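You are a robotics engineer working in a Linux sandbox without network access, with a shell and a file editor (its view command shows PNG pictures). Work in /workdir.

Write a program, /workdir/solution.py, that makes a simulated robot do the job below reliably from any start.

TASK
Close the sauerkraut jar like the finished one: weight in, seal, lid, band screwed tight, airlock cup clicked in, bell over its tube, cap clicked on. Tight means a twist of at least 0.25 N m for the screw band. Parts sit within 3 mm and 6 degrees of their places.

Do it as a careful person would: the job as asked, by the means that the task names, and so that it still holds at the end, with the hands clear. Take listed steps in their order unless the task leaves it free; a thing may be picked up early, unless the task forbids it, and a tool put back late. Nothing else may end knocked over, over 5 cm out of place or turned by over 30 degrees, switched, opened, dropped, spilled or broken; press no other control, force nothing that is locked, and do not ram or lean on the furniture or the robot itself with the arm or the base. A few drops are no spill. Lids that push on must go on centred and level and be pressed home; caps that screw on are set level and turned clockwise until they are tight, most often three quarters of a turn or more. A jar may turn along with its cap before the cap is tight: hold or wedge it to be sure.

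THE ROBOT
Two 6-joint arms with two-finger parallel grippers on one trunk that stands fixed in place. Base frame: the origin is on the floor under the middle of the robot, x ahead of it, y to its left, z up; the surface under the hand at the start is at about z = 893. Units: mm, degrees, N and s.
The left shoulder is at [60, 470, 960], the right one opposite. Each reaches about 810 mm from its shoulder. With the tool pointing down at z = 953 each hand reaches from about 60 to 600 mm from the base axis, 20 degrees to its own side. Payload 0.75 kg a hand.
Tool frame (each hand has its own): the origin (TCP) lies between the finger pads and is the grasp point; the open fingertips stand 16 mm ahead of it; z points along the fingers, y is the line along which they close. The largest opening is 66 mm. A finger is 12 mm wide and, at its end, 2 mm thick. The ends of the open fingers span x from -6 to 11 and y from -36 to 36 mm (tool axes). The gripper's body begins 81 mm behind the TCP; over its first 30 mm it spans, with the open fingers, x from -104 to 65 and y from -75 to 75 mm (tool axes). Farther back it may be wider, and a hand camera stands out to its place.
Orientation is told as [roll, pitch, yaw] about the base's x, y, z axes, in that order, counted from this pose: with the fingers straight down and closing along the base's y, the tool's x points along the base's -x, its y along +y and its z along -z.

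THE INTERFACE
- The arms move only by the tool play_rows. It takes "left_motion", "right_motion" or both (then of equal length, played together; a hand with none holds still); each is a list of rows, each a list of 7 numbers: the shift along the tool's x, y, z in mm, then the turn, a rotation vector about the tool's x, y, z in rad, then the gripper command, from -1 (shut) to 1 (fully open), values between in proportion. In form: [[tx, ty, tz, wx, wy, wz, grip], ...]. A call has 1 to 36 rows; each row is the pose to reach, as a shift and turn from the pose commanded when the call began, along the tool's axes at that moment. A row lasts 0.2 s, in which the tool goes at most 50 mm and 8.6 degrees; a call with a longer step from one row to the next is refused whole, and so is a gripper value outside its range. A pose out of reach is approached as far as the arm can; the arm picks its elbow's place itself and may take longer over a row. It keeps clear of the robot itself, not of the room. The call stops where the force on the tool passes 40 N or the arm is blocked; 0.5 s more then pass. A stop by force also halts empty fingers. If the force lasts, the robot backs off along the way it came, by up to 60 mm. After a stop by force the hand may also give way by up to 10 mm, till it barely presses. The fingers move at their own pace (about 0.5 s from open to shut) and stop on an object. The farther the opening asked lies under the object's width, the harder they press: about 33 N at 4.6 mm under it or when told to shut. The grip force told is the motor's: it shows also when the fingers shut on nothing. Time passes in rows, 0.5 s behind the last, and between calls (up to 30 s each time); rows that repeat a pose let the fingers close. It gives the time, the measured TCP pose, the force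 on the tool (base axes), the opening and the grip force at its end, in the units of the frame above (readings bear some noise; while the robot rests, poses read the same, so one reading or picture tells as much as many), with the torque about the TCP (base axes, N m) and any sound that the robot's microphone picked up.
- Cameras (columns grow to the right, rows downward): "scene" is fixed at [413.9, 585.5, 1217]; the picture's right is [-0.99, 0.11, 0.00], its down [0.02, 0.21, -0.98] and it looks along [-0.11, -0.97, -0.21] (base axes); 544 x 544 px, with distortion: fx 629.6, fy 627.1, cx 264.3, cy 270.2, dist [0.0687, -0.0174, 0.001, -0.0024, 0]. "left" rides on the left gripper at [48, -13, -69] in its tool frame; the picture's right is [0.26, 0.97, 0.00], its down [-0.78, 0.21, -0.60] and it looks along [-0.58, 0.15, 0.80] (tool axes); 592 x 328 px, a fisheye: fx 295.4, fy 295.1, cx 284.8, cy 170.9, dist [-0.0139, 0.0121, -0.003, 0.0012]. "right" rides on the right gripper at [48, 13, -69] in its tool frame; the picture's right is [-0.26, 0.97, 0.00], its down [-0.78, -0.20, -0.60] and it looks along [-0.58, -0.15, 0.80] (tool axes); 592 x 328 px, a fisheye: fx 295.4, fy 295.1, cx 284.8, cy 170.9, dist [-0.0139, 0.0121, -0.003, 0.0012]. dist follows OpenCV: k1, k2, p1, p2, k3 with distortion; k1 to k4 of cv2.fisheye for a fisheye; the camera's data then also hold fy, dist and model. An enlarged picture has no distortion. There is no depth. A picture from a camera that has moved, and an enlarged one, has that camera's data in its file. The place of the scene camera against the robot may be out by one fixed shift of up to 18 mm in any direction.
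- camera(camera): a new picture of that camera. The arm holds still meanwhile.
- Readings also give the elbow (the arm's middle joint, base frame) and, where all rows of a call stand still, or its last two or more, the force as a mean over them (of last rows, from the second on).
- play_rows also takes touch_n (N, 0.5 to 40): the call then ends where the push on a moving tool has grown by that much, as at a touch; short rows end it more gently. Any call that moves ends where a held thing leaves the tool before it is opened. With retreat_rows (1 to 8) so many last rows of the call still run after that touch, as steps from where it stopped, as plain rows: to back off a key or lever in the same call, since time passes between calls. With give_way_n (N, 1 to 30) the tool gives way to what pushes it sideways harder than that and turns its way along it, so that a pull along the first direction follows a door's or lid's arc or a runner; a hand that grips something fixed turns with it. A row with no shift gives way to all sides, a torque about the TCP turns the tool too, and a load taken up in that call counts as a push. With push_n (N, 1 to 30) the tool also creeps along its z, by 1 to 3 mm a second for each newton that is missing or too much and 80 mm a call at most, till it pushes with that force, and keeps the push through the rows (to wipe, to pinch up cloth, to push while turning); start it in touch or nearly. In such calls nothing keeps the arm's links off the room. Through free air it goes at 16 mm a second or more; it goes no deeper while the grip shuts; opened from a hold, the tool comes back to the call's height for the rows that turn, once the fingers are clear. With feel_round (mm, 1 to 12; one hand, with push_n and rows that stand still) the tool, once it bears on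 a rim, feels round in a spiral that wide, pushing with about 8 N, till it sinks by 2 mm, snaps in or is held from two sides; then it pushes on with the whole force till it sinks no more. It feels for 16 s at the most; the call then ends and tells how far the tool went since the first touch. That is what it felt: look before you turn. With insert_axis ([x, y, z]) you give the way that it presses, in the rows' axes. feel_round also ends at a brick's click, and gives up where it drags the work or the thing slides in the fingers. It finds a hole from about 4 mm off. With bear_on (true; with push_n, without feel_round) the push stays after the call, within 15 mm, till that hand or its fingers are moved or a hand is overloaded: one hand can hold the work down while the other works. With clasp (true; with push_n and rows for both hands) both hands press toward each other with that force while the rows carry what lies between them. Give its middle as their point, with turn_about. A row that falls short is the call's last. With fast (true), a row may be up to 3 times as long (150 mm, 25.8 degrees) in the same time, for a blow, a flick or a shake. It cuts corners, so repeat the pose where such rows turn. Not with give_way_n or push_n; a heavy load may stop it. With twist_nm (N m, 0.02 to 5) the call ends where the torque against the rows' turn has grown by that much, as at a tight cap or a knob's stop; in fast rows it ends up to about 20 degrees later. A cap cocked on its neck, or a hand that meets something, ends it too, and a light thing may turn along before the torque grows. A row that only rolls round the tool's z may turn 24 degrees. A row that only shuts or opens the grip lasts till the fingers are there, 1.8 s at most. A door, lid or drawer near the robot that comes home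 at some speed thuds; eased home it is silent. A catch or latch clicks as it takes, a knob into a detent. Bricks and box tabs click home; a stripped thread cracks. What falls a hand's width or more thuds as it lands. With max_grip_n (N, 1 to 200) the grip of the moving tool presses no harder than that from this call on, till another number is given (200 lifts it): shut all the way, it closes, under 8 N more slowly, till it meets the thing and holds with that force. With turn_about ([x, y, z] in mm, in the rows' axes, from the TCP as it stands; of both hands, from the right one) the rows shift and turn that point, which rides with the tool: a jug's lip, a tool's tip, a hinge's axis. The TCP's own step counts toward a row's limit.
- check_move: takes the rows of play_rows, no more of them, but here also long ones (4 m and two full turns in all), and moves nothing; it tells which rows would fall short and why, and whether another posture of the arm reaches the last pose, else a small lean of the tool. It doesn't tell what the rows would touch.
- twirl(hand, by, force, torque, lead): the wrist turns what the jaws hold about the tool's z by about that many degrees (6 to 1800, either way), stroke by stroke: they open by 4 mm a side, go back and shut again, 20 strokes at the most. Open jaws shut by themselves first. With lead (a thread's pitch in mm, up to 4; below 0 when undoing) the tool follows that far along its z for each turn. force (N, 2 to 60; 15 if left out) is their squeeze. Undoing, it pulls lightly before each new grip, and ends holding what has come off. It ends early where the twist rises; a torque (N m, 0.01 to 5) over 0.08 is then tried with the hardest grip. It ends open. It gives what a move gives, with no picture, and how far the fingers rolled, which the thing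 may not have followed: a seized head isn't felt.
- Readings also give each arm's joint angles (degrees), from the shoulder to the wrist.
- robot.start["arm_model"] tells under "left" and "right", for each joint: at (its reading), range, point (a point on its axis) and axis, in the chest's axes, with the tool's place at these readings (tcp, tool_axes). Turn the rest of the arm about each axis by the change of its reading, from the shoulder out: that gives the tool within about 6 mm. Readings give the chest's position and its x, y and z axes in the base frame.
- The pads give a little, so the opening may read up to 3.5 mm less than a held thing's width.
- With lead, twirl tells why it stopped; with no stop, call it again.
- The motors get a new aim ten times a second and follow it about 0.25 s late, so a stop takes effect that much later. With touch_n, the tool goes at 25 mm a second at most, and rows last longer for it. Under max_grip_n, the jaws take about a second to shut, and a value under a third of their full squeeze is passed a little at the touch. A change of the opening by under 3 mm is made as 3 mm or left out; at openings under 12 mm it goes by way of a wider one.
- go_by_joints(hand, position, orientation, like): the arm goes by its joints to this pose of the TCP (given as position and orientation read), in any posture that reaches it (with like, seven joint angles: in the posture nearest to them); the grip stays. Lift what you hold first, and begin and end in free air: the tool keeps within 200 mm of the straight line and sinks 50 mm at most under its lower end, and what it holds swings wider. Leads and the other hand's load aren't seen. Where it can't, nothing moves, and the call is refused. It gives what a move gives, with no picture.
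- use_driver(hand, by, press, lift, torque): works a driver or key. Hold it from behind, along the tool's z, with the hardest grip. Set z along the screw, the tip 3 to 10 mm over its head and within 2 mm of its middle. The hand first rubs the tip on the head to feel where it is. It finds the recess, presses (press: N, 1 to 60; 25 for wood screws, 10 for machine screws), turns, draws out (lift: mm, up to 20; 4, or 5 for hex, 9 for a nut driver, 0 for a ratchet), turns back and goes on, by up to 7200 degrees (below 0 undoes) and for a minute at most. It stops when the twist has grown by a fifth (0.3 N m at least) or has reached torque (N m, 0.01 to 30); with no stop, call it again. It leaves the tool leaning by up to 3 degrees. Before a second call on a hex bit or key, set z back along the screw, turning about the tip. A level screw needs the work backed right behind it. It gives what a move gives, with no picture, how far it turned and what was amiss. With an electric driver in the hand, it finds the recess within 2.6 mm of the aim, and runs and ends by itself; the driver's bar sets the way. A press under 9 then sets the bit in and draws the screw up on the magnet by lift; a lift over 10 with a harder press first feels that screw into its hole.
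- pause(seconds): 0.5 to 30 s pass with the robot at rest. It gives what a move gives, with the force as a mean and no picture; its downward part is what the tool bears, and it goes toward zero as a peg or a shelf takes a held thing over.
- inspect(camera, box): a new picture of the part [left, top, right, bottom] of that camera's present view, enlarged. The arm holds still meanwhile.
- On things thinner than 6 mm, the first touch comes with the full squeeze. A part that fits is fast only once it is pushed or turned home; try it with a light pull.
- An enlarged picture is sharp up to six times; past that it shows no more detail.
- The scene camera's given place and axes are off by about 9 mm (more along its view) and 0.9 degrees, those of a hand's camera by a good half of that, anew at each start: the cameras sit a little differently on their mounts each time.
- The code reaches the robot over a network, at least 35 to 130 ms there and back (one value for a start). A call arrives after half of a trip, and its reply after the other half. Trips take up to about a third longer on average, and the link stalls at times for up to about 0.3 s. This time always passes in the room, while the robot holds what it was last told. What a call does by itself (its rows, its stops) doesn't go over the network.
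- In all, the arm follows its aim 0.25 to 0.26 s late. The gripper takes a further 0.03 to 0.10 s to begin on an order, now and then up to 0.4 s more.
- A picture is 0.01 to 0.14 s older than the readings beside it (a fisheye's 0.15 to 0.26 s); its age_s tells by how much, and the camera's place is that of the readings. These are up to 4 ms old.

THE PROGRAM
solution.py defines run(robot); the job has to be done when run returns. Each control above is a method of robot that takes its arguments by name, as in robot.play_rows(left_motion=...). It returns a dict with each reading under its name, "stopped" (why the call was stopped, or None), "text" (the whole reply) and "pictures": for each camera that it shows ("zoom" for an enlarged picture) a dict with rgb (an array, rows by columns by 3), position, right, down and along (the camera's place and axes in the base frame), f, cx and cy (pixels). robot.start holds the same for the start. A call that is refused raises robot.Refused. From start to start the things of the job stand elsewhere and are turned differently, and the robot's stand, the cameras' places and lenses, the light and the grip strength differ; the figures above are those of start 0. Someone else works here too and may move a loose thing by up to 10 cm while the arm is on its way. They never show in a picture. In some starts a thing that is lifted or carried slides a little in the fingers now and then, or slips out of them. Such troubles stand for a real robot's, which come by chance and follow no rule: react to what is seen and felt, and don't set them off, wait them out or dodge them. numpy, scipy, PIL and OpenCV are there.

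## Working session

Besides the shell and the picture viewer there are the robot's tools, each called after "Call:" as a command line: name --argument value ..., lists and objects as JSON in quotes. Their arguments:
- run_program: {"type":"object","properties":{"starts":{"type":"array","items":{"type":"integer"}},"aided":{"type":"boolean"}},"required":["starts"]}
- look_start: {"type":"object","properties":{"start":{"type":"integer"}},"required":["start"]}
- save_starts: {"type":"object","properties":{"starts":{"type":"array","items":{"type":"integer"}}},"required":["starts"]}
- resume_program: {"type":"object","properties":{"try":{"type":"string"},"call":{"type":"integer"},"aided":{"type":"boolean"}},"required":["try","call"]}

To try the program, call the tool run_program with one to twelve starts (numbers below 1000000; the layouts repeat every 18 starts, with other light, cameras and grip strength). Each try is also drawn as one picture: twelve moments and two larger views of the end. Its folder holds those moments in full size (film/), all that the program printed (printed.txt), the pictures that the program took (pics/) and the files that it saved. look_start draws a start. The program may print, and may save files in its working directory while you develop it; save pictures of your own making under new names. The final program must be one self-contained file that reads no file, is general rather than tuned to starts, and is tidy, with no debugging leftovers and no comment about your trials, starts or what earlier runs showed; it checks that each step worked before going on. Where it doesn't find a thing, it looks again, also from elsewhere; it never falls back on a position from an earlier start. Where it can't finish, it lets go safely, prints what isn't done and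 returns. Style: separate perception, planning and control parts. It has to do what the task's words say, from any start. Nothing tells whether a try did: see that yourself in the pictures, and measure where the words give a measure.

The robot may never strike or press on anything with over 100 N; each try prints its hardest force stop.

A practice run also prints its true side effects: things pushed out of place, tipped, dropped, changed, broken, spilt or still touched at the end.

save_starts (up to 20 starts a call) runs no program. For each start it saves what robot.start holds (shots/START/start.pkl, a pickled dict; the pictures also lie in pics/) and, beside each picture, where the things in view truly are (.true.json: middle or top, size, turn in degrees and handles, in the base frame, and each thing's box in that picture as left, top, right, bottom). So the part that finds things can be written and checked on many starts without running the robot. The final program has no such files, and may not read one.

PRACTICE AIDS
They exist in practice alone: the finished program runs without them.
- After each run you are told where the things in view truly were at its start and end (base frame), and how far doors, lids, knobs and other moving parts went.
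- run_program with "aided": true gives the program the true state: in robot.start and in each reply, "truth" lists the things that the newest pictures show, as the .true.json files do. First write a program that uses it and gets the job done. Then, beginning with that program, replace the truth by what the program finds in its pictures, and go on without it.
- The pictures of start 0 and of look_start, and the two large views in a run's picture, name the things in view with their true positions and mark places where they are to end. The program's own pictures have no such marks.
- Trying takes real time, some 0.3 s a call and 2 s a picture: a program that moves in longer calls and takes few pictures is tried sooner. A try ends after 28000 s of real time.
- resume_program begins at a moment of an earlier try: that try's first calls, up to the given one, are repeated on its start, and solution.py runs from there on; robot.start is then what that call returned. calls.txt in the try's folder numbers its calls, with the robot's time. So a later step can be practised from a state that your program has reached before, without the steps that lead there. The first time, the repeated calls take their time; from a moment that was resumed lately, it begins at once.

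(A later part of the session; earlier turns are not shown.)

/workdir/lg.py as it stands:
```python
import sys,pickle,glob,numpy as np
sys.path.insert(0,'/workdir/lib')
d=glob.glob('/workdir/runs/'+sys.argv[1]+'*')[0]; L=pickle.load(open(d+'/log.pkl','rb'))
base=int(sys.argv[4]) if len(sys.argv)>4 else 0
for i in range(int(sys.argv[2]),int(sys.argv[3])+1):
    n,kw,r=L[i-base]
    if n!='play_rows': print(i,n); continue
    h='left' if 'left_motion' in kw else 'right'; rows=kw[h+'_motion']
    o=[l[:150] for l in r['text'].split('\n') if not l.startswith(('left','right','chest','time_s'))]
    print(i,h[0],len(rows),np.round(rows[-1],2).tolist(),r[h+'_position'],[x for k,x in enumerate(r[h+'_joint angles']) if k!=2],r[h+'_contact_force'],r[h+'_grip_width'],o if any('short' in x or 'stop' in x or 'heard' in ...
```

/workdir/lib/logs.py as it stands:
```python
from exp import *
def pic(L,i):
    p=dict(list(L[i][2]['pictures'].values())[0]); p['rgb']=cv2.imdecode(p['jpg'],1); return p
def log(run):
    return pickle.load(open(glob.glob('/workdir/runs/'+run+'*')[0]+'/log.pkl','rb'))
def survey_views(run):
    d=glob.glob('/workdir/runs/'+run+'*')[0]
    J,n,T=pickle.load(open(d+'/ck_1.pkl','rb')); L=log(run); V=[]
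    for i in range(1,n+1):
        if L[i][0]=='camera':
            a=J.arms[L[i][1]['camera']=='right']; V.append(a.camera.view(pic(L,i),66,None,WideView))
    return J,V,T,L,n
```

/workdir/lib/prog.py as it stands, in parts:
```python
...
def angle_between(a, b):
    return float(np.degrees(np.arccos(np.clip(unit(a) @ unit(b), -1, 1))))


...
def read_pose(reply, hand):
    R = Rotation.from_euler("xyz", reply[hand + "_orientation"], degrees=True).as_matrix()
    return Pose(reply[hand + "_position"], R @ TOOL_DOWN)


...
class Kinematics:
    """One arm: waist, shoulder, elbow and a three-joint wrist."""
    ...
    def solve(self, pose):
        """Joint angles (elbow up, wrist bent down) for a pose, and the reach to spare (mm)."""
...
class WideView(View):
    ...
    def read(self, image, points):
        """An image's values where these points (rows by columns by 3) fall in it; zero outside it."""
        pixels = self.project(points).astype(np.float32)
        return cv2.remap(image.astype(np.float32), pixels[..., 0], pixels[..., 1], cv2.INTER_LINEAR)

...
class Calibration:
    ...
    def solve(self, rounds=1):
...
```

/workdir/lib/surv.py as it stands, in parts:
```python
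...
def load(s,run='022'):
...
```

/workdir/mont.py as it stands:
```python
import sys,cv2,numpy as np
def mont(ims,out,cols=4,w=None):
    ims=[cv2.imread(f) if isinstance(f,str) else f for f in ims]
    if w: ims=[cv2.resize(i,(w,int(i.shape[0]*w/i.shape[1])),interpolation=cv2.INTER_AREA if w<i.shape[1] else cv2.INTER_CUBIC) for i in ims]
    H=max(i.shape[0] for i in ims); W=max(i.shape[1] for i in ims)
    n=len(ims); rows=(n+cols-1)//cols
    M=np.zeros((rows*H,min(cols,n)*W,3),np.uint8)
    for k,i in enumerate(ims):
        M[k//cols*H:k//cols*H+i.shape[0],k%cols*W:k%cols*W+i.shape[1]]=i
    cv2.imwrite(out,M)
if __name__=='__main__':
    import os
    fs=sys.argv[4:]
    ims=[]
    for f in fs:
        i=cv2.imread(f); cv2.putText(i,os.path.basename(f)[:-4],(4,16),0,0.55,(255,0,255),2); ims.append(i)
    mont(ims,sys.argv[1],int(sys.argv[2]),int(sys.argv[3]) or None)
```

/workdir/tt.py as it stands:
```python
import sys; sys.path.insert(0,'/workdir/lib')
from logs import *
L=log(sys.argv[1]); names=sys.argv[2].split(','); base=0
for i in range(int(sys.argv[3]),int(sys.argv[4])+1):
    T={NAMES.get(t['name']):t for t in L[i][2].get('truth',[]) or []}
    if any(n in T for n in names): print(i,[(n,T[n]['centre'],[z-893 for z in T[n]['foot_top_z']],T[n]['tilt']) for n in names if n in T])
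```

Call:
run_program --starts '[41,36,53,52,38,42]' --aided true

```text
start 41: the program ran to its end; ended at 788 s after 466 calls; force stops 0; side effects: none; picture: runs/046_start41/film.png
truly, at the start (base frame, mm): sauerkraut jar middle [460.0, 11.0, 955.0], turned -116.0 degrees; pickle weight middle [306.0, 134.0, 906.0], turned 66.0 degrees; jar seal middle [334.0, 40.0, 898.0], turned 30.0 degrees; airlock lid middle [360.0, -45.0, 904.0], turned 174.0 degrees; airlock bell middle [473.0, -174.0, 908.0], turned 69.0 degrees; screw band middle [439.0, 126.0, 902.0], turned -35.0 degrees; airlock cup middle [613.0, 98.0, 910.0], turned -17.0 degrees; dust cap middle [439.0, -88.0, 899.0], turned 178.0 degrees; waffle iron lid middle [470.0, -348.0, 982.0], turned to -0.0 degrees (shut 0.0, open 100.0); airlock stand middle [532.0, 110.0, 903.0], turned -180.0 degrees; waffle iron dial middle [528.0, -262.0, 929.0], turned to 0.0 degrees (shut 0.0, open 90.0); waffle iron middle [470.0, -365.0, 929.0], turned -180.0 degrees; finished kraut jar middle [620.0, -30.0, 992.0], turned -135.0 degrees; batter jug middle [634.0, -159.0, 943.0], turned 110.0 degrees
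truly, at the end (base frame, mm): sauerkraut jar middle [362.0, 60.0, 955.0], turned -122.0 degrees; pickle weight middle [361.0, 59.0, 996.0], turned 41.0 degrees; jar seal middle [362.0, 60.0, 1016.0], turned 55.0 degrees; airlock lid middle [362.0, 60.0, 1026.0], turned -151.0 degrees; airlock bell middle [362.0, 62.0, 1061.0], turned 154.0 degrees; screw band middle [362.0, 60.0, 1016.0], turned 85.0 degrees; airlock cup middle [362.0, 60.0, 1055.0], turned 68.0 degrees; dust cap middle [362.0, 60.0, 1084.0], turned -122.0 degrees; waffle iron lid middle [470.0, -348.0, 982.0], turned to -0.0 degrees (shut 0.0, open 100.0); waffle iron middle [470.0, -365.0, 929.0], turned -180.0 degrees; waffle iron dial middle [528.0, -262.0, 929.0], turned to 0.0 degrees (shut 0.0, open 90.0)
truly, parts that move: waffle iron lid turns from 0 (shut) to 100 (open) degrees: -0 at the start, -0 to -0 on the way, -0 at the end; waffle iron dial turns from 0 (shut) to 90 (open) degrees: 0 at the start, 0 to 0 on the way, 0 at the end; top baking drawer slides from 0 (shut) to 392 (open) mm: 0 at the start, 0 to 0 on the way, 0 at the end; vacuum pump knob slides from 0 (shut) to 26 (open) mm: -0 at the start, -0 to -0 on the way, -0 at the end; vacuum canister lid turns from 0 (shut) to 102 (open) degrees: -0 at the start, -0 to -0 on the way, -0 at the end; vacuum release button slides from 0 (shut) to 3 (open) mm: -0 at the start, -0 to -0 on the way, -0 at the end; coffee mill crank turns from 0 (shut) to 360 (open) degrees: -0 at the start, -0 to -0 on the way, -0 at the end; second baking drawer slides from 0 (shut) to 392 (open) mm: 0 at the start, 0 to 0 on the way, 0 at the end
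undone []

start 36: the program ran to its end; ended at 797 s after 485 calls; force stops 0; side effects: none; picture: runs/046_start36/film.png
truly, at the start (base frame, mm): sauerkraut jar middle [480.0, -112.0, 955.0], turned 111.0 degrees; pickle weight middle [347.0, -34.0, 906.0], turned 177.0 degrees; jar seal middle [332.0, -145.0, 898.0], turned -82.0 degrees; airlock lid middle [413.0, -291.0, 904.0], turned 121.0 degrees; airlock bell middle [407.0, -53.0, 908.0], turned 25.0 degrees; screw band middle [455.0, 27.0, 902.0], turned 176.0 degrees; airlock cup middle [546.0, -32.0, 910.0], turned 84.0 degrees; dust cap middle [414.0, -195.0, 899.0], turned 171.0 degrees; waffle iron lid middle [470.0, -449.0, 982.0], turned to -0.0 degrees (shut 0.0, open 100.0); waffle iron middle [470.0, -466.0, 929.0], turned 180.0 degrees; finished kraut jar middle [620.0, -130.0, 992.0], turned -135.0 degrees; airlock stand middle [532.0, 10.0, 903.0], turned 180.0 degrees; batter jug middle [634.0, -259.0, 943.0], turned 110.0 degrees
truly, at the end (base frame, mm): sauerkraut jar middle [426.0, -119.0, 955.0], turned 109.0 degrees; pickle weight middle [425.0, -119.0, 996.0], turned 154.0 degrees; jar seal middle [426.0, -119.0, 1016.0], turned -92.0 degrees; airlock lid middle [425.0, -120.0, 1026.0], turned -136.0 degrees; airlock bell middle [428.0, -119.0, 1061.0], turned 87.0 degrees; screw band middle [426.0, -119.0, 1016.0], turned -49.0 degrees; airlock cup middle [425.0, -120.0, 1055.0], turned 169.0 degrees; dust cap middle [425.0, -120.0, 1084.0], turned 152.0 degrees; waffle iron lid middle [470.0, -449.0, 982.0], turned to -0.0 degrees (shut 0.0, open 100.0); waffle iron middle [470.0, -466.0, 929.0], turned 180.0 degrees; waffle iron dial middle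 [528.0, -363.0, 929.0], turned to 0.0 degrees (shut 0.0, open 90.0)
truly, parts that move: waffle iron lid turns from 0 (shut) to 100 (open) degrees: -0 at the start, -0 to -0 on the way, -0 at the end; waffle iron dial turns from 0 (shut) to 90 (open) degrees: 0 at the start, 0 to 0 on the way, 0 at the end; top baking drawer slides from 0 (shut) to 392 (open) mm: 0 at the start, 0 to 0 on the way, 0 at the end; vacuum pump knob slides from 0 (shut) to 26 (open) mm: -0 at the start, -0 to -0 on the way, -0 at the end; vacuum canister lid turns from 0 (shut) to 102 (open) degrees: -0 at the start, -0 to -0 on the way, -0 at the end; coffee mill crank turns from 0 (shut) to 360 (open) degrees: -0 at the start, -0 to -0 on the way, -0 at the end; vacuum release button slides from 0 (shut) to 3 (open) mm: -0 at the start, -0 to -0 on the way, -0 at the end; second baking drawer slides from 0 (shut) to 392 (open) mm: 0 at the start, 0 to 0 on the way, 0 at the end
undone []

start 53: the program ran to its end; ended at 857 s after 492 calls; force stops 0; side effects: none; picture: runs/046_start53/film.png
truly, at the start (base frame, mm): sauerkraut jar middle [427.0, 35.0, 955.0], turned 99.0 degrees; pickle weight middle [504.0, -157.0, 906.0], turned 23.0 degrees; jar seal middle [334.0, -1.0, 898.0], turned -134.0 degrees; airlock lid middle [359.0, -136.0, 904.0], turned 136.0 degrees; airlock bell middle [439.0, -238.0, 908.0], turned -47.0 degrees; screw band middle [671.0, 75.0, 902.0], turned -92.0 degrees; airlock cup middle [404.0, 146.0, 910.0], turned 93.0 degrees; dust cap middle [490.0, -61.0, 899.0], turned -171.0 degrees; waffle iron lid middle [470.0, -348.0, 982.0], turned to -0.0 degrees (shut 0.0, open 100.0); airlock stand middle [532.0, 110.0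, 903.0], turned -180.0 degrees; waffle iron dial middle [528.0, -262.0, 929.0], turned to 0.0 degrees (shut 0.0, open 90.0); waffle iron middle [470.0, -365.0, 929.0], turned -180.0 degrees; finished kraut jar middle [620.0, -30.0, 992.0], turned -135.0 degrees; batter jug middle [634.0, -159.0, 943.0], turned 110.0 degrees
truly, at the end (base frame, mm): sauerkraut jar middle [365.0, 67.0, 955.0], turned 97.0 degrees; pickle weight middle [364.0, 67.0, 996.0], turned 102.0 degrees; airlock lid middle [364.0, 67.0, 1026.0], turned -161.0 degrees; airlock bell middle [364.0, 67.0, 1061.0], turned 25.0 degrees; screw band middle [365.0, 67.0, 1016.0], turned 68.0 degrees; airlock cup middle [364.0, 67.0, 1055.0], turned 69.0 degrees; dust cap middle [364.0, 67.0, 1084.0], turned -126.0 degrees; waffle iron lid middle [470.0, -348.0, 982.0], turned to -0.0 degrees (shut 0.0, open 100.0); waffle iron middle [470.0, -365.0, 929.0], turned -180.0 degrees; waffle iron dial middle [528.0, -262.0, 929.0], turned to 0.0 degrees (shut 0.0, open 90.0)
truly, parts that move: waffle iron lid turns from 0 (shut) to 100 (open) degrees: -0 at the start, -0 to -0 on the way, -0 at the end; waffle iron dial turns from 0 (shut) to 90 (open) degrees: 0 at the start, 0 to 0 on the way, 0 at the end; top baking drawer slides from 0 (shut) to 392 (open) mm: 0 at the start, 0 to 0 on the way, 0 at the end; vacuum pump knob slides from 0 (shut) to 26 (open) mm: -0 at the start, -0 to -0 on the way, -0 at the end; vacuum canister lid turns from 0 (shut) to 102 (open) degrees: -0 at the start, -0 to -0 on the way, -0 at the end; coffee mill crank turns from 0 (shut) to 360 (open) degrees: -0 at the start, -0 to -0 on the way, -0 at the end; vacuum release button slides from 0 (shut) to 3 (open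) mm: -0 at the start, -0 to -0 on the way, -0 at the end; second baking drawer slides from 0 (shut) to 392 (open) mm: 0 at the start, 0 to 0 on the way, 0 at the end
undone []

start 52: the program ran to its end; ended at 815 s after 471 calls; force stops 0; side effects: none; picture: runs/046_start52/film.png
truly, at the start (base frame, mm): sauerkraut jar middle [450.0, 5.0, 955.0], turned -135.0 degrees; pickle weight middle [344.0, -33.0, 906.0], turned 85.0 degrees; jar seal middle [357.0, -101.0, 898.0], turned 177.0 degrees; airlock lid middle [477.0, -196.0, 904.0], turned -69.0 degrees; airlock bell middle [393.0, -167.0, 908.0], turned -29.0 degrees; screw band middle [430.0, 129.0, 902.0], turned 180.0 degrees; airlock cup middle [640.0, 147.0, 910.0], turned 88.0 degrees; dust cap middle [478.0, -85.0, 899.0], turned -171.0 degrees; waffle iron lid middle [470.0, -349.0, 982.0], turned to -0.0 degrees (shut 0.0, open 100.0); waffle iron dial middle [528.0, -263.0, 929.0], turned to 0.0 degrees (shut 0.0, open 90.0); waffle iron middle [470.0, -366.0, 929.0], turned 180.0 degrees; airlock stand middle [532.0, 110.0, 903.0], turned 180.0 degrees; finished kraut jar middle [620.0, -30.0, 992.0], turned -135.0 degrees; batter jug middle [634.0, -159.0, 943.0], turned 110.0 degrees
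truly, at the end (base frame, mm): sauerkraut jar middle [378.0, -76.0, 955.0], turned -143.0 degrees; pickle weight middle [377.0, -76.0, 996.0], turned 58.0 degrees; jar seal middle [378.0, -76.0, 1016.0], turned -177.0 degrees; airlock lid middle [378.0, -76.0, 1026.0], turned 45.0 degrees; airlock bell middle [379.0, -76.0, 1061.0], turned 8.0 degrees; screw band middle [378.0, -76.0, 1016.0], turned -3.0 degrees; airlock cup middle [378.0, -76.0, 1055.0], turned 112.0 degrees; dust cap middle [378.0, -76.0, 1084.0], turned 122.0 degrees; waffle iron lid middle [470.0, -349.0, 982.0], turned to -0.0 degrees (shut 0.0, open 100.0); waffle iron middle [470.0, -366.0, 929.0], turned 180.0 degrees; waffle iron dial middle [528.0, -263.0, 929.0], turned to 0.0 degrees (shut 0.0, open 90.0)
truly, parts that move: waffle iron lid turns from 0 (shut) to 100 (open) degrees: -0 at the start, -0 to -0 on the way, -0 at the end; waffle iron dial turns from 0 (shut) to 90 (open) degrees: 0 at the start, 0 to 0 on the way, 0 at the end; top baking drawer slides from 0 (shut) to 392 (open) mm: 0 at the start, 0 to 0 on the way, 0 at the end; vacuum pump knob slides from 0 (shut) to 26 (open) mm: -0 at the start, -0 to -0 on the way, -0 at the end; vacuum canister lid turns from 0 (shut) to 102 (open) degrees: -0 at the start, -0 to -0 on the way, -0 at the end; coffee mill crank turns from 0 (shut) to 360 (open) degrees: -0 at the start, -0 to -0 on the way, -0 at the end; vacuum release button slides from 0 (shut) to 3 (open) mm: -0 at the start, -0 to -0 on the way, -0 at the end; second baking drawer slides from 0 (shut) to 392 (open) mm: 0 at the start, 0 to 0 on the way, 0 at the end
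undone []

start 38: the program ran to its end; ended at 1061 s after 652 calls; force stops 0; side effects: none; picture: runs/046_start38/film.png
truly, at the start (base frame, mm): sauerkraut jar middle [474.0, 123.0, 955.0], turned -103.0 degrees; pickle weight middle [414.0, 32.0, 906.0], turned 76.0 degrees; jar seal middle [445.0, -48.0, 898.0], turned -55.0 degrees; airlock lid middle [629.0, -13.0, 904.0], turned 102.0 degrees; airlock bell middle [347.0, 107.0, 908.0], turned 0.0 degrees; screw band middle [370.0, 182.0, 902.0], turned -134.0 degrees; airlock cup middle [578.0, 337.0, 910.0], turned -103.0 degrees; dust cap middle [499.0, 21.0, 899.0], turned -137.0 degrees; airlock stand middle [440.0, 242.0, 903.0], turned -135.0 degrees; finished kraut jar middle [601.0, 205.0, 992.0], turned -90.0 degrees
truly, at the end (base frame, mm): 
truly, parts that move: waffle iron dial turns from 0 (shut) to 90 (open) degrees: 0 at the start, 0 to 0 on the way, 0 at the end; waffle iron lid turns from 0 (shut) to 100 (open) degrees: -0 at the start, -0 to -0 on the way, -0 at the end; top baking drawer slides from 0 (shut) to 392 (open) mm: 0 at the start, 0 to 0 on the way, 0 at the end; vacuum pump knob slides from 0 (shut) to 26 (open) mm: -0 at the start, -0 to -0 on the way, -0 at the end; vacuum canister lid turns from 0 (shut) to 102 (open) degrees: -0 at the start, -0 to -0 on the way, -0 at the end; second baking drawer slides from 0 (shut) to 392 (open) mm: 0 at the start, 0 to 0 on the way, 0 at the end
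undone ['cap clicked on']

start 42: the program ran to its end; ended at 788 s after 463 calls; force stops 0; side effects: none; picture: runs/046_start42/film.png
truly, at the start (base frame, mm): sauerkraut jar middle [457.0, -93.0, 955.0], turned -146.0 degrees; pickle weight middle [366.0, -14.0, 906.0], turned -95.0 degrees; jar seal middle [487.0, -275.0, 898.0], turned -126.0 degrees; airlock lid middle [349.0, -204.0, 904.0], turned -128.0 degrees; airlock bell middle [384.0, -320.0, 908.0], turned 141.0 degrees; screw band middle [671.0, -5.0, 902.0], turned -95.0 degrees; airlock cup middle [439.0, 18.0, 910.0], turned -171.0 degrees; dust cap middle [503.0, -178.0, 899.0], turned -180.0 degrees; waffle iron lid middle [470.0, -449.0, 982.0], turned to -0.0 degrees (shut 0.0, open 100.0); waffle iron dial middle [528.0, -363.0, 929.0], turned to 0.0 degrees (shut 0.0, open 90.0); waffle iron middle [470.0, -466.0, 929.0], turned 180.0 degrees; finished kraut jar middle [620.0, -130.0, 992.0], turned -135.0 degrees; batter jug middle [634.0, -259.0, 943.0], turned 110.0 degrees; airlock stand middle [532.0, 10.0, 903.0], turned 180.0 degrees
truly, at the end (base frame, mm): sauerkraut jar middle [412.0, -112.0, 955.0], turned -143.0 degrees; pickle weight middle [412.0, -113.0, 996.0], turned -112.0 degrees; jar seal middle [412.0, -112.0, 1016.0], turned 2.0 degrees; airlock lid middle [412.0, -111.0, 1026.0], turned -95.0 degrees; airlock bell middle [412.0, -112.0, 1061.0], turned -121.0 degrees; screw band middle [412.0, -112.0, 1016.0], turned 160.0 degrees; airlock cup middle [412.0, -111.0, 1055.0], turned 174.0 degrees; dust cap middle [412.0, -111.0, 1084.0], turned 162.0 degrees; waffle iron lid middle [470.0, -449.0, 982.0], turned to -0.0 degrees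 (shut 0.0, open 100.0); waffle iron middle [470.0, -466.0, 929.0], turned 180.0 degrees; waffle iron dial middle [528.0, -363.0, 929.0], turned to 0.0 degrees (shut 0.0, open 90.0)
truly, parts that move: waffle iron lid turns from 0 (shut) to 100 (open) degrees: -0 at the start, -0 to -0 on the way, -0 at the end; waffle iron dial turns from 0 (shut) to 90 (open) degrees: 0 at the start, 0 to 0 on the way, 0 at the end; top baking drawer slides from 0 (shut) to 392 (open) mm: 0 at the start, 0 to 0 on the way, 0 at the end; vacuum pump knob slides from 0 (shut) to 26 (open) mm: -0 at the start, -0 to -0 on the way, -0 at the end; vacuum canister lid turns from 0 (shut) to 102 (open) degrees: -0 at the start, -0 to -0 on the way, -0 at the end; coffee mill crank turns from 0 (shut) to 360 (open) degrees: -0 at the start, -0 to -0 on the way, -0 at the end; vacuum release button slides from 0 (shut) to 3 (open) mm: -0 at the start, -0 to -0 on the way, -0 at the end; second baking drawer slides from 0 (shut) to 392 (open) mm: 0 at the start, 0 to 0 on the way, 0 at the end
undone []
```

```bash
cd /workdir; grep PRINT runs/046*/out.txt | cut -c6-150 | uniq; echo; grep -v nudge runs/046_start38/out.txt | sed -n '/CHECKPOINT 7/,$p' | cut -c1-170 | head -70
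```

```text
046_start36/out.txt:[443] PRINT cap clicked on: the cap did not go straight down
046_start38/out.txt:[194] PRINT seal on: the seal did not go straight down
046_start38/out.txt:[239] PRINT lid on: the lid is not where it was
046_start38/out.txt:[483] PRINT cap clicked on: the cap did not go straight down
046_start38/out.txt:[502] PRINT cap clicked on: the cap did not go straight down
046_start38/out.txt:[521] PRINT cap clicked on: the cap did not go straight down
046_start38/out.txt:[540] PRINT cap clicked on: the cap did not go straight down
046_start38/out.txt:[566] PRINT cap clicked on: the cap does not lie in its place
046_start38/out.txt:[609] PRINT cap clicked on: the cap did not go straight down
046_start38/out.txt:[628] PRINT cap clicked on: the cap did not go straight down
046_start38/out.txt:[643] PRINT cap clicked on: the cap did not go straight down
046_start41/out.txt:[235] PRINT band screwed tight: the band is not where it was
046_start42/out.txt:[83] PRINT weight in: the weight is not where it was
046_start52/out.txt:[210] PRINT lid on: the lid is not where it was
046_start53/out.txt:[201] PRINT lid on: the lid is not where it was

[450] CHECKPOINT 7 450
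[450] TIME 721.2 573.9 wall 1008.42 cpu 124.63 table 892.2
[450]   ERR jar [-2.17  4.94 -0.25] [0. 0. 1.] tilt 0
[450]   TRUE bell [-1. -1.] z [153. 184.] tilt 0 yaw -39.0
[450] grasp cap 24.1 right 48.0
[454] aim cap [-0.19 -1.62 -0.  ] tilt 0.5 sup 0.89 0.66 175 [0.13 0.36 0.13]
[456] aim cap [ 0.07 -1.21 -0.18] tilt 0.48 sup 0.84 0.62 207 [0.11 0.3  0.08]
[465] grip 0.62 39.4 12.6
[467] load cap [-0.14 -0.67 -1.37] turned 0.34 sup 0.66 0.7 156 w 39.4
[469] aim jar [-0.22 -2.34 -0.46] tilt 0.48 sup 0.87 0.46 185 [0.15 0.19 0.11]
[471] load cap [-0.06 -0.27 -0.05] turned 0.29 sup 0.7 0.73 157 w 39.4
[473] aim jar [-0.3   0.86  0.68] tilt 0.77 sup 0.75 0.32 138 [0.16 0.25 0.14]
[476] lined up cap [-0.19  0.12 -0.07]
[477] load cap [ 0.01 -0.45 -0.13] turned 1.25 sup 0.7 0.73 160 w 39.4
[482] load cap [ 0.12  0.52 -1.02] turned 19.3 sup 0.49 0.54 155 w 39.4
[482] lowered cap 186.8 [-1.9 -1.4  3.4] 19.49
[483] PRINT cap clicked on: the cap did not go straight down
[485] aim jar [3.07 1.87 0.36] tilt 0.91 sup 0.8 0.61 147 [0.45 0.22 0.06]
[487] load cap [-0.05  0.04 -0.01] turned 0.28 sup 0.73 0.71 158 w 39.4
[489] aim jar [ 0.11  0.14 -0.41] tilt 0.31 sup 0.87 0.69 116 [0.33 0.16 0.05]
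[495] lined up cap [-0.75 -1.32  9.76]
[496] load cap [0.26 0.25 0.28] turned 1.43 sup 0.69 0.69 156 w 39.1
[501] load cap [ 0.18 -0.06 -0.41] turned 8.04 sup 0.4 0.49 154 w 39.1
[501] lowered cap 186.8 [2.36 2.18 6.46] 2.79
[502] PRINT cap clicked on: the cap did not go straight down
[504] aim jar [-0.81 -0.06  0.06] tilt 0.14 sup 0.9 0.71 102 [0.35 0.15 0.07]
[506] load cap [ 0.02 -0.   -0.46] turned 7.37 sup 0.53 0.61 154 w 39.1
[508] aim jar [-0.12  0.11 -0.72] tilt 0.81 sup 0.62 0.44 115 [0.28 0.14 0.11]
[514] lined up cap [-0.63 -0.69  0.76]
[515] load cap [0.16 0.03 0.06] turned 0.59 sup 0.41 0.52 154 w 39.1
[520] load cap [0.09 0.16 0.  ] turned 1.17 sup 0.36 0.48 156 w 39.1
[520] lowered cap 186.8 [-1.65 -1.34  7.18] 0.43
[521] PRINT cap clicked on: the cap did not go straight down
[523] aim jar [3.02 1.71 0.23] tilt 0.22 sup 0.82 0.66 89 [0.57 0.23 0.06]
[525] load cap [ 0.04 -0.06 -0.06] turned 1.13 sup 0.62 0.65 155 w 39.1
[527] aim jar [-0.56  0.16  0.18] tilt 0.83 sup 0.82 0.59 109 [0.34 0.15 0.09]
[533] lined up cap [0.01 0.31 3.21]
[534] load cap [-0.15  0.07 -0.05] turned 0.61 sup 0.58 0.64 155 w 39.1
[539] load cap [ 0.41 -0.2  -0.64] turned 14.14 sup 0.44 0.46 151 w 39.1
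[539] lowered cap 186.8 [3.59 1.12 4.38] 0.32
[540] PRINT cap clicked on: the cap did not go straight down
[542] aim jar [5.38 2.5  0.99] tilt 0.54 sup 0.81 0.66 87 [0.47 0.23 0.08]
[544] load cap [ 0.6  -0.19 -0.8 ] turned 19.01 sup 0.88 0.91 149 w 39.1
[546] aim jar [-5.03 -1.85  1.4 ] tilt 0.89 sup 0.78 0.54 80 [0.34 0.17 0.29]
[552] lined up cap [-0.72 -0.73 -0.58]
[553] load cap [-0.05 -0.03 -0.02] turned 0.29 sup 0.59 0.7 149 w 39.1
[556] load cap [ 0.08 -0.01 -0.02] turned 0.97 sup 0.59 0.51 148 w 39.1
[556] lowered cap 186.8 [-2.6  -1.37  2.02] 0.97
[558] EVENT play_rows ['heard: thud'] None
[561] seat cap [-1.54  3.63  2.94] 27.66 0.05 0.05 145
[565] aim jar [-3.07 -0.59 -1.74] tilt 0.55 sup 0.64 0.42 281 [0.19 0.26 0.33]
[566] seat cap [-0.6   1.43  0.96] 0.13 0.07 0.05 150
[566] PRINT cap clicked on: the cap does not lie in its place
[574] examine left cap [522.5  162.5  901.31] [528.15 163.63 891.94] [0.01 0.06 1.  ] 0.72 0.62 96
[574] staging cap 41.61 33.75 left 36.0 [520.05 296.42 913.07]
[574] grasp cap 33.75 left 36.0
[577] aim cap [ 3.29 -3.27 -2.46] tilt 1.54 sup 0.42 0.57 165 [0.37 0.27 0.27]
[579] aim cap [-0.88  0.07  0.84] tilt 2.88 sup 0.63 0.54 207 [0.28 0.17 0.19]
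[588] grip 0.51 39.6 11.9
[590] load cap [-0.39 -0.32  0.01] turned 2.61 sup 0.8 0.66 155 w 39.6
[592] aim jar [-0.53 -0.64  0.38] tilt 0.42 sup 0.91 0.58 146 [0.15 0.12 0.13]
[594] load cap [ 0.92 -0.09  0.73] turned 2.95 sup 0.8 0.6 148 w 39.6
[596] aim jar [ 1.48 -0.75 -0.99] tilt 0.34 sup 0.84 0.37 144 [0.15 0.13 0.19]
[602] lined up cap [1.14 0.31 0.35]
[603] load cap [-0.92  0.06 -0.76] turned 2.68 sup 0.83 0.69 152 w 39.6
[608] load cap [-0.4  -0.02  0.  ] turned 4.11 sup 0.78 0.66 145 w 39.6
[608] lowered cap 186.8 [ 1.5  -0.12  8.73] 2.35
[609] PRINT cap clicked on: the cap did not go straight down
[611] aim jar [-1.06  0.64  0.65] tilt 0.52 sup 0.8 0.44 138 [0.13 0.11 0.16]
[613] load cap [-0.1   0.6  -0.24] turned 2.11 sup 0.68 0.68 155 w 39.6
```

View /workdir/runs/046_start38/film.png

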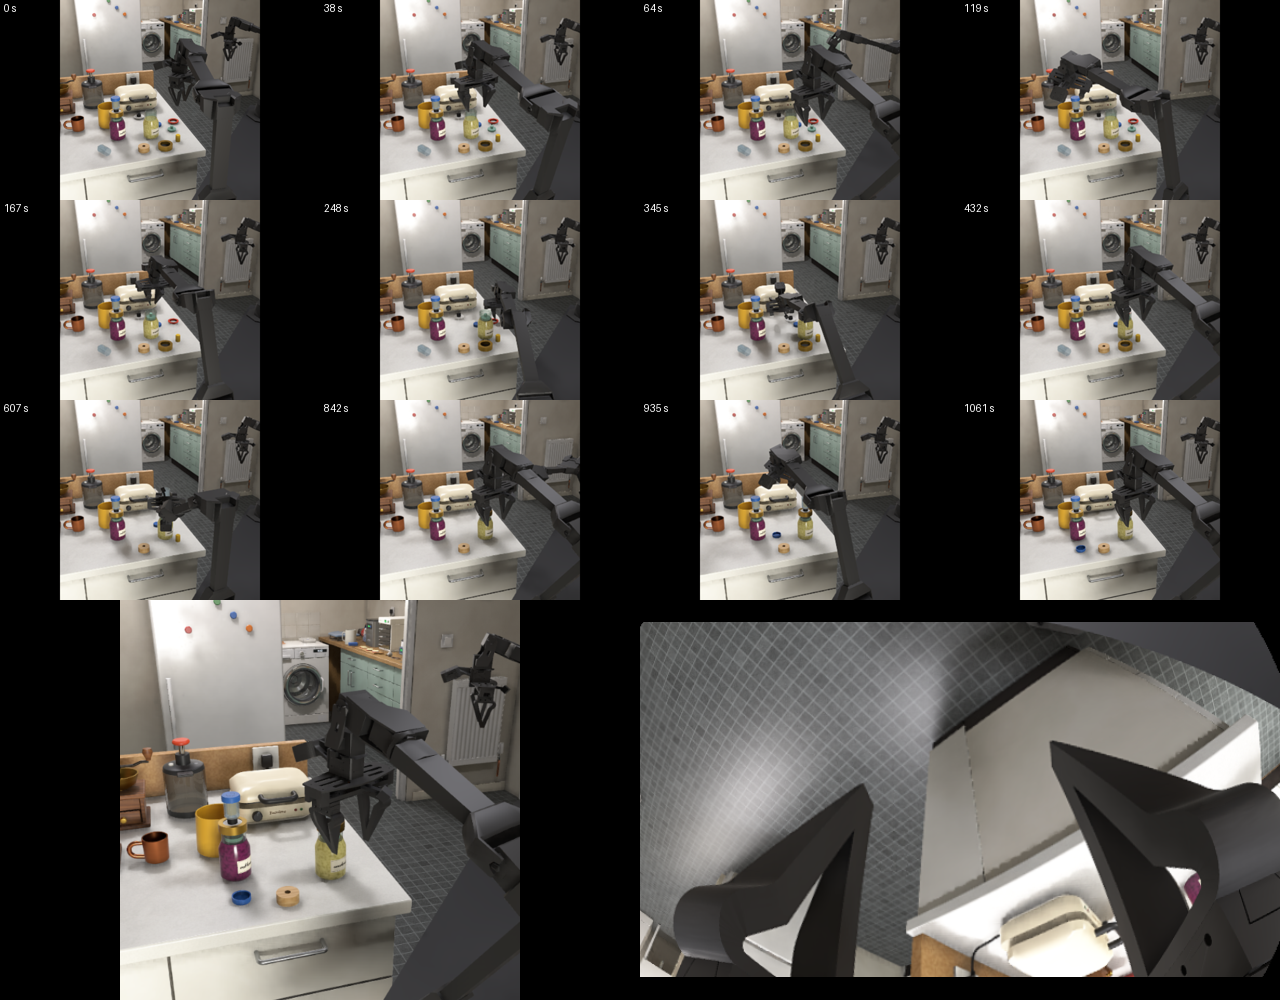

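```bash
cd /workdir; python3 lg.py 046_start38 468 502 | grep -v inspect | cut -c1-175; python3 tt.py 046_start38 jar,cup,cap 468 502 | awk 'NR%2==1' | cut -c1-200; python3 mont.py v/m.png 4 330 runs/046_start38/ov/4{54,56,67,69,71,73,77,82,85,87,89,96}_*.jpg
```

```text
468 r 18 [-164.65, 115.12, -111.13, 0.27, -0.01, 0.23, -1.0] [393.7, 69.5, 1125.5] [58.5, 28.5, 48.7, -0.8, 55.7, 1.6] [-1.2, -1.2, -3.6] 39.4 
470 r 5 [-15.06, -6.09, 24.59, 0.01, 0.0, 0.01, -1.0] [414.5, 87.6, 1131.0] [57.8, 38.6, 30.3, -0.8, 63.6, 1.7] [-9.0, -14.1, -7.5] 39.4 
472 r 7 [11.46, 3.47, 10.4, -0.0, 0.0, -0.0, -1.0] [414.3, 91.6, 1104.6] [58.0, 37.1, 37.8, -1.0, 58.2, 1.9] [-2.2, -4.8, -4.9] 39.4 
474 r 9 [9.43, 1.7, -5.87, -0.02, -0.24, -0.0, -1.0] [405.5, 84.4, 1099.4] [58.1, 24.6, 67.6, -0.3, 27.0, 1.4] [-1.0, -1.0, -3.9] 39.4 
475 r 4 [-2.94, -1.42, -0.86, 0.01, 0.0, -0.0, -1.0] [406.9, 82.9, 1102.2] [58.1, 24.6, 66.9, -1.6, 28.0, 2.6] [-0.5, -2.6, -3.2] 39.4 
476 r 4 [-1.07, 0.82, 0.15, -0.0, -0.01, 0.0, -1.0] [406.5, 84.1, 1104.2] [58.1, 24.6, 66.8, -0.8, 27.6, 1.8] [2.3, 1.7, -0.7] 39.4 
478 r 16 [4.07, -1.12, 12.62, 0.01, 0.25, -0.0, -1.0] [412.2, 89.8, 1105.4] [58.1, 35.7, 40.5, -1.2, 56.5, 2.2] [2.0, 3.1, 3.3] 39.4 
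479 r 4 [4.48, 0.12, 4.98, -0.0, 0.0, -0.0, -1.0] [412.7, 92.5, 1100.5] [58.1, 35.5, 42.0, -0.9, 54.6, 2.1] [7.3, 13.7, 10.4] 39.4 
480 r 4 [2.14, -0.66, 0.85, 0.0, 0.01, -0.0, -1.0] [412.0, 91.6, 1098.8] [58.2, 35.4, 42.4, -1.2, 54.7, 1.8] [-2.7, -3.0, 0.2] 39.4 
481 r 4 [-0.43, 0.36, -0.18, 0.0, -0.01, 0.0, -1.0] [412.3, 92.1, 1098.6] [58.2, 35.2, 43.0, -1.1, 53.9, 1.6] [5.5, 8.9, 7.4] 39.4 
483 r 9 [-24.94, 0.81, -21.76, -0.0, -0.01, -0.0, -1.0] [411.8, 90.4, 1129.6] [58.2, 39.4, 28.9, -1.2, 64.5, 1.7] [-8.9, -13.7, -7.8] 39.4 
484 r 13 [2.3, 3.84, -1.76, 0.44, -0.36, 0.25, -1.0] [406.9, 95.1, 1116.3] [69.2, 33.0, 55.0, -57.6, 47.2, 63.3] [3.2, 11.6, 0.8] 39.4 
486 r 4 [-4.96, -5.01, 2.72, 0.02, -0.0, 0.02, -1.0] [413.3, 89.4, 1127.4] [68.7, 33.0, 52.9, -56.6, 48.8, 62.4] [-0.8, -3.5, -2.1] 39.4 
488 r 6 [10.22, 2.41, 3.04, -0.0, -0.0, -0.01, -1.0] [412.8, 91.1, 1121.7] [68.9, 33.0, 54.5, -58.8, 47.8, 64.7] [0.8, 0.7, 0.9] 39.1 
490 r 10 [3.25, -0.15, 11.86, -0.0, 0.26, -0.0, -1.0] [421.4, 96.7, 1107.4] [66.5, 46.6, 23.5, -34.7, 67.8, 39.3] [4.0, 11.6, 3.2] 39.1 
491 r 4 [-0.6, 0.61, -1.39, -0.0, 0.0, 0.01, -1.0] [421.1, 95.8, 1108.2] [66.5, 46.6, 23.3, -34.7, 68.1, 39.6] [5.1, 10.8, 5.1] 39.1 
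492 r 4 [-0.07, 0.01, 0.42, 0.0, -0.0, -0.0, -1.0] [421.0, 95.8, 1108.1] [66.5, 46.6, 23.3, -34.7, 68.1, 39.6] [4.9, 11.4, 4.1] 39.1 
493 r 4 [0.04, 0.06, -0.07, 0.0, -0.0, -0.0, -1.0] [421.0, 97.5, 1103.6] [66.5, 45.8, 25.8, -35.0, 66.5, 40.3] [8.6, 20.2, 6.3] 39.1 
494 r 4 [-4.99, -0.69, -4.15, -0.0, -0.01, 0.01, -1.0] [421.0, 96.4, 1112.3] [66.5, 46.0, 24.1, -35.0, 67.3, 39.8] [-2.0, -5.2, -5.1] 39.1 
495 r 4 [2.64, 0.63, 2.29, 0.0, 0.0, -0.0, -1.0] [420.2, 95.6, 1116.8] [66.6, 46.1, 23.2, -35.0, 67.8, 39.9] [-2.5, -11.6, -4.7] 39.1 
497 r 19 [10.59, 0.7, -2.37, 0.0, -0.26, 0.01, -1.0] [412.5, 94.3, 1105.7] [69.0, 33.4, 57.1, -61.8, 46.0, 69.3] [2.7, 9.5, 3.9] 39.1 
498 r 4 [9.78, -1.03, 4.89, 0.02, 0.02, -0.01, -1.0] [412.3, 92.5, 1105.3] [69.1, 33.4, 56.8, -61.3, 46.9, 68.5] [-0.9, -2.2, 1.5] 39.1 
499 r 4 [-0.45, 0.09, -0.04, 0.0, -0.0, 0.0, -1.0] [413.1, 92.9, 1105.3] [69.1, 33.9, 56.2, -61.5, 47.4, 68.3] [-3.8, -10.6, -0.3] 39.1 
500 r 4 [2.14, 0.78, 0.72, -0.0, -0.01, -0.01, -1.0] [414.1, 94.3, 1104.1] [69.0, 33.8, 57.0, -62.9, 46.3, 69.7] [1.4, 9.4, 6.2] 39.1 
502 r 8 [-28.49, -0.55, -9.43, -0.0, -0.0, 0.0, -1.0] [413.9, 93.9, 1127.9] [68.9, 34.2, 51.1, -57.2, 49.4, 62.0] [-5.3, -12.9, -3.9] 39.1 
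468 [('jar', [414.0, 99.0, 955.0], [0.0, 125.0], 0), ('cup', [413.0, 98.0, 1055.0], [130.0, 195.0], 0), ('cap', [396.0, 78.0, 1115.0], [215.0, 228.0], 0)]
470 [('jar', [414.0, 99.0, 955.0], [0.0, 125.0], 0), ('cup', [413.0, 98.0, 1055.0], [130.0, 195.0], 0), ('cap', [417.0, 96.0, 1120.0], [221.0, 234.0], 1)]
472 [('jar', [414.0, 99.0, 955.0], [0.0, 125.0], 0), ('cup', [413.0, 98.0, 1055.0], [130.0, 195.0], 0), ('cap', [417.0, 100.0, 1094.0], [195.0, 207.0], 0)]
474 [('jar', [414.0, 98.0, 956.0], [0.0, 126.0], 1), ('cup', [412.0, 96.0, 1055.0], [130.0, 195.0], 1), ('cap', [410.0, 93.0, 1092.0], [186.0, 211.0], 13)]
476 [('jar', [414.0, 99.0, 955.0], [0.0, 125.0], 0), ('cup', [413.0, 98.0, 1055.0], [130.0, 195.0], 0), ('cap', [411.0, 93.0, 1096.0], [191.0, 216.0], 13)]
478 [('jar', [414.0, 99.0, 955.0], [0.0, 125.0], 0), ('cup', [413.0, 98.0, 1055.0], [130.0, 195.0], 0), ('cap', [415.0, 98.0, 1095.0], [195.0, 208.0], 1)]
480 [('jar', [414.0, 99.0, 956.0], [0.0, 125.0], 0), ('cup', [413.0, 98.0, 1055.0], [130.0, 195.0], 0), ('cap', [414.0, 100.0, 1089.0], [181.0, 211.0], 19)]
482 [('jar', [414.0, 99.0, 956.0], [0.0, 125.0], 0), ('cup', [413.0, 98.0, 1055.0], [129.0, 195.0], 0), ('cap', [415.0, 100.0, 1089.0], [180.0, 211.0], 19)]
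484 [('jar', [414.0, 99.0, 955.0], [0.0, 125.0], 0), ('cup', [413.0, 98.0, 1055.0], [130.0, 195.0], 0), ('cap', [413.0, 103.0, 1105.0], [206.0, 219.0], 1)]
486 [('jar', [414.0, 99.0, 955.0], [0.0, 125.0], 0), ('cup', [413.0, 98.0, 1055.0], [130.0, 195.0], 0), ('cap', [420.0, 97.0, 1117.0], [218.0, 230.0], 0)]
488 [('jar', [414.0, 99.0, 955.0], [0.0, 125.0], 0), ('cup', [413.0, 98.0, 1055.0], [130.0, 195.0], 0), ('cap', [420.0, 99.0, 1111.0], [210.0, 225.0], 3)]
490 [('jar', [414.0, 99.0, 955.0], [0.0, 125.0], 0), ('cup', [413.0, 98.0, 1055.0], [130.0, 195.0], 0), ('cap', [428.0, 104.0, 1095.0], [191.0, 214.0], 11)]
492 [('jar', [414.0, 99.0, 955.0], [0.0, 125.0], 0), ('cup', [413.0, 98.0, 1055.0], [130.0, 195.0], 0), ('cap', [427.0, 104.0, 1096.0], [191.0, 215.0], 11)]
494 [('jar', [414.0, 99.0, 955.0], [0.0, 125.0], 0), ('cup', [413.0, 98.0, 1055.0], [130.0, 195.0], 0), ('cap', [427.0, 104.0, 1100.0], [195.0, 219.0], 12)]
496 [('jar', [414.0, 99.0, 955.0], [0.0, 125.0], 0), ('cup', [413.0, 98.0, 1055.0], [130.0, 195.0], 0), ('cap', [427.0, 103.0, 1105.0], [200.0, 224.0], 12)]
498 [('jar', [414.0, 99.0, 955.0], [0.0, 125.0], 0), ('cup', [413.0, 98.0, 1055.0], [130.0, 195.0], 0), ('cap', [420.0, 100.0, 1094.0], [194.0, 207.0], 0)]
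500 [('jar', [414.0, 99.0, 956.0], [0.0, 125.0], 0), ('cup', [413.0, 99.0, 1055.0], [130.0, 195.0], 0), ('cap', [421.0, 102.0, 1093.0], [191.0, 209.0], 5)]
502 [('jar', [414.0, 99.0, 955.0], [0.0, 125.0], 0), ('cup', [413.0, 98.0, 1055.0], [130.0, 195.0], 0), ('cap', [421.0, 102.0, 1117.0], [215.0, 233.0], 6)]
```

View /workdir/v/m.png

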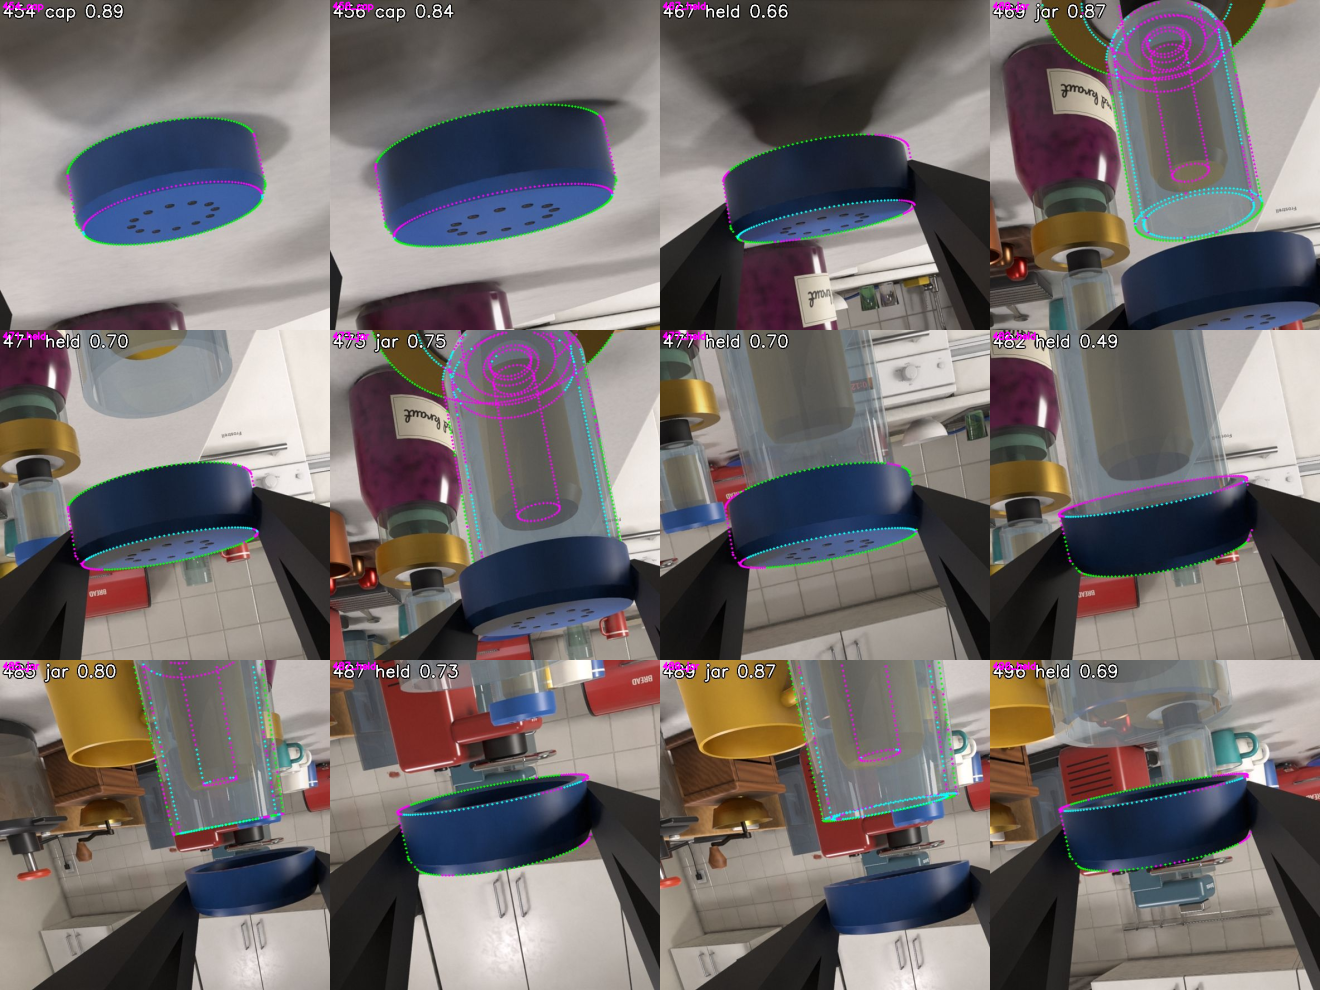

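```bash
cd /workdir; cat > st.py <<'E'
import sys,re; sys.path.insert(0,'/workdir/lib')
from logs import *
part=sys.argv[1]; rows=[]
for pre in sys.argv[2:]:
  for d in sorted(glob.glob('/workdir/runs/'+pre+'*')):
    try: L=pickle.load(open(d+'/log.pkl','rb')); out=open(d+'/out.txt').read()
    except OSError: continue
    if 'restore gap' in out: continue
    for k,m in enumerate(re.finditer(r'\[(\d+)\] lowered %s \S+ \[(.*?)\] (\S+)'%part,out)):
        i=int(m.group(1)); h=L[i][1]['camera']; K=Kinematics(L[0][2],h)
        j=max(q for q in range(i) if L[q][0]=='play_rows'); P=read_pose(L[j][2],h)
        T={NAMES.get(t['name']):t for t in L[i][2].get('truth',[]) or []}
        if part not in T or 'jar' not in T: continue
        c=T[part]; fail='did not go straight' in out[m.end():m.end()+120]
        rows.append((angle_between(P.R[:,2],-UP),d[-11:],k,h[0],K.solve(P)[1],np.array(c['centre'][:2])-T['jar']['centre'][:2],c['centre'][2]-893,c['tilt'],m.group(2),fail))
for r in sorted(rows,key=lambda r:r[0]):
    if r[2]<2: print('l%2.0f %s #%d %s spare %3.0f true %s z%.0f t%d | %s %s'%(*r[:-1],'FAIL' if r[-1] else ''))
E
python3 st.py cap 040 044 045 046
```

```text
l20 044_start34 #0 r spare  52 true [1. 0.] z194 t1 | -0.54 -0.25  1.32 
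l20 046_start52 #0 r spare  58 true [1. 1.] z194 t1 | 0.1  0.48 1.97 
l21 044_start31 #0 l spare  51 true [ 0. -1.] z193 t1 | -0.02 -0.2   0.96 
l23 045_start40 #0 l spare  77 true [0. 0.] z193 t0 | -0.64  0.42  1.17 
l24 044_start78 #0 r spare  72 true [0. 0.] z192 t1 | -0.95 -0.88  0.48 
l25 044_start33 #0 r spare  76 true [1. 1.] z192 t0 | -0.24  0.34  0.22 
l30 046_start42 #0 r spare  96 true [1. 1.] z192 t1 | -0.09  0.72 -0.29 
l38 045_start43 #0 l spare 113 true [0. 0.] z192 t1 |  0.37 -0.53  0.32 
l40 046_start41 #0 r spare  50 true [0. 2.] z192 t1 | -0.96 -0.73  0.74 
l42 045_start51 #0 r spare 136 true [1. 2.] z195 t1 | 0.24 0.14 1.8  
l42 040_start29 #0 l spare 133 true [2. 0.] z193 t1 |  0.64 -0.2   1.62 
l43 046_start53 #0 r spare  46 true [0. 1.] z195 t1 | -0.5  -0.3   2.04 
l45 045_start56 #0 l spare 135 true [ 2. -2.] z196 t20 | -1.85  1.83  5.09 FAIL
l46 046_start36 #0 r spare 147 true [1. 1.] z196 t16 | -2.42 -1.43  3.96 FAIL
l47 040_start35 #0 l spare  55 true [ 1. -1.] z192 t0 | -0.07  0.93 -0.03 
l48 044_start30 #0 r spare  49 true [2. 1.] z192 t0 | -0.31  0.96  1.05 
l48 044_start32 #0 r spare  35 true [1. 1.] z193 t3 | -1.52 -0.41  1.44 
l48 046_start38 #0 r spare  23 true [1. 1.] z196 t19 | -1.9 -1.4  3.4 FAIL
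l49 045_start53 #0 l spare  59 true [ 1. -3.] z192 t1 | -0.14 -0.39  1.24 
l49 045_start47 #0 l spare 155 true [ 1. -2.] z192 t0 |  0.12 -0.45 -0.38 
l52 040_start20 #0 l spare 152 true [ 1. -2.] z195 t10 | -0.37  0.7   3.8  FAIL
l59 040_start20 #1 l spare 154 true [ 1. -3.] z193 t3 |  1.16 -0.47  0.67 
l62 046_start36 #1 r spare 176 true [3. 0.] z194 t0 | 1.64 0.06 0.13 
l66 045_start56 #1 l spare 173 true [ 1. -4.] z193 t0 |  0.69 -2.01  1.1  
l70 046_start38 #1 r spare  48 true [7. 3.] z200 t5 | 2.36 2.18 6.46 FAIL
```

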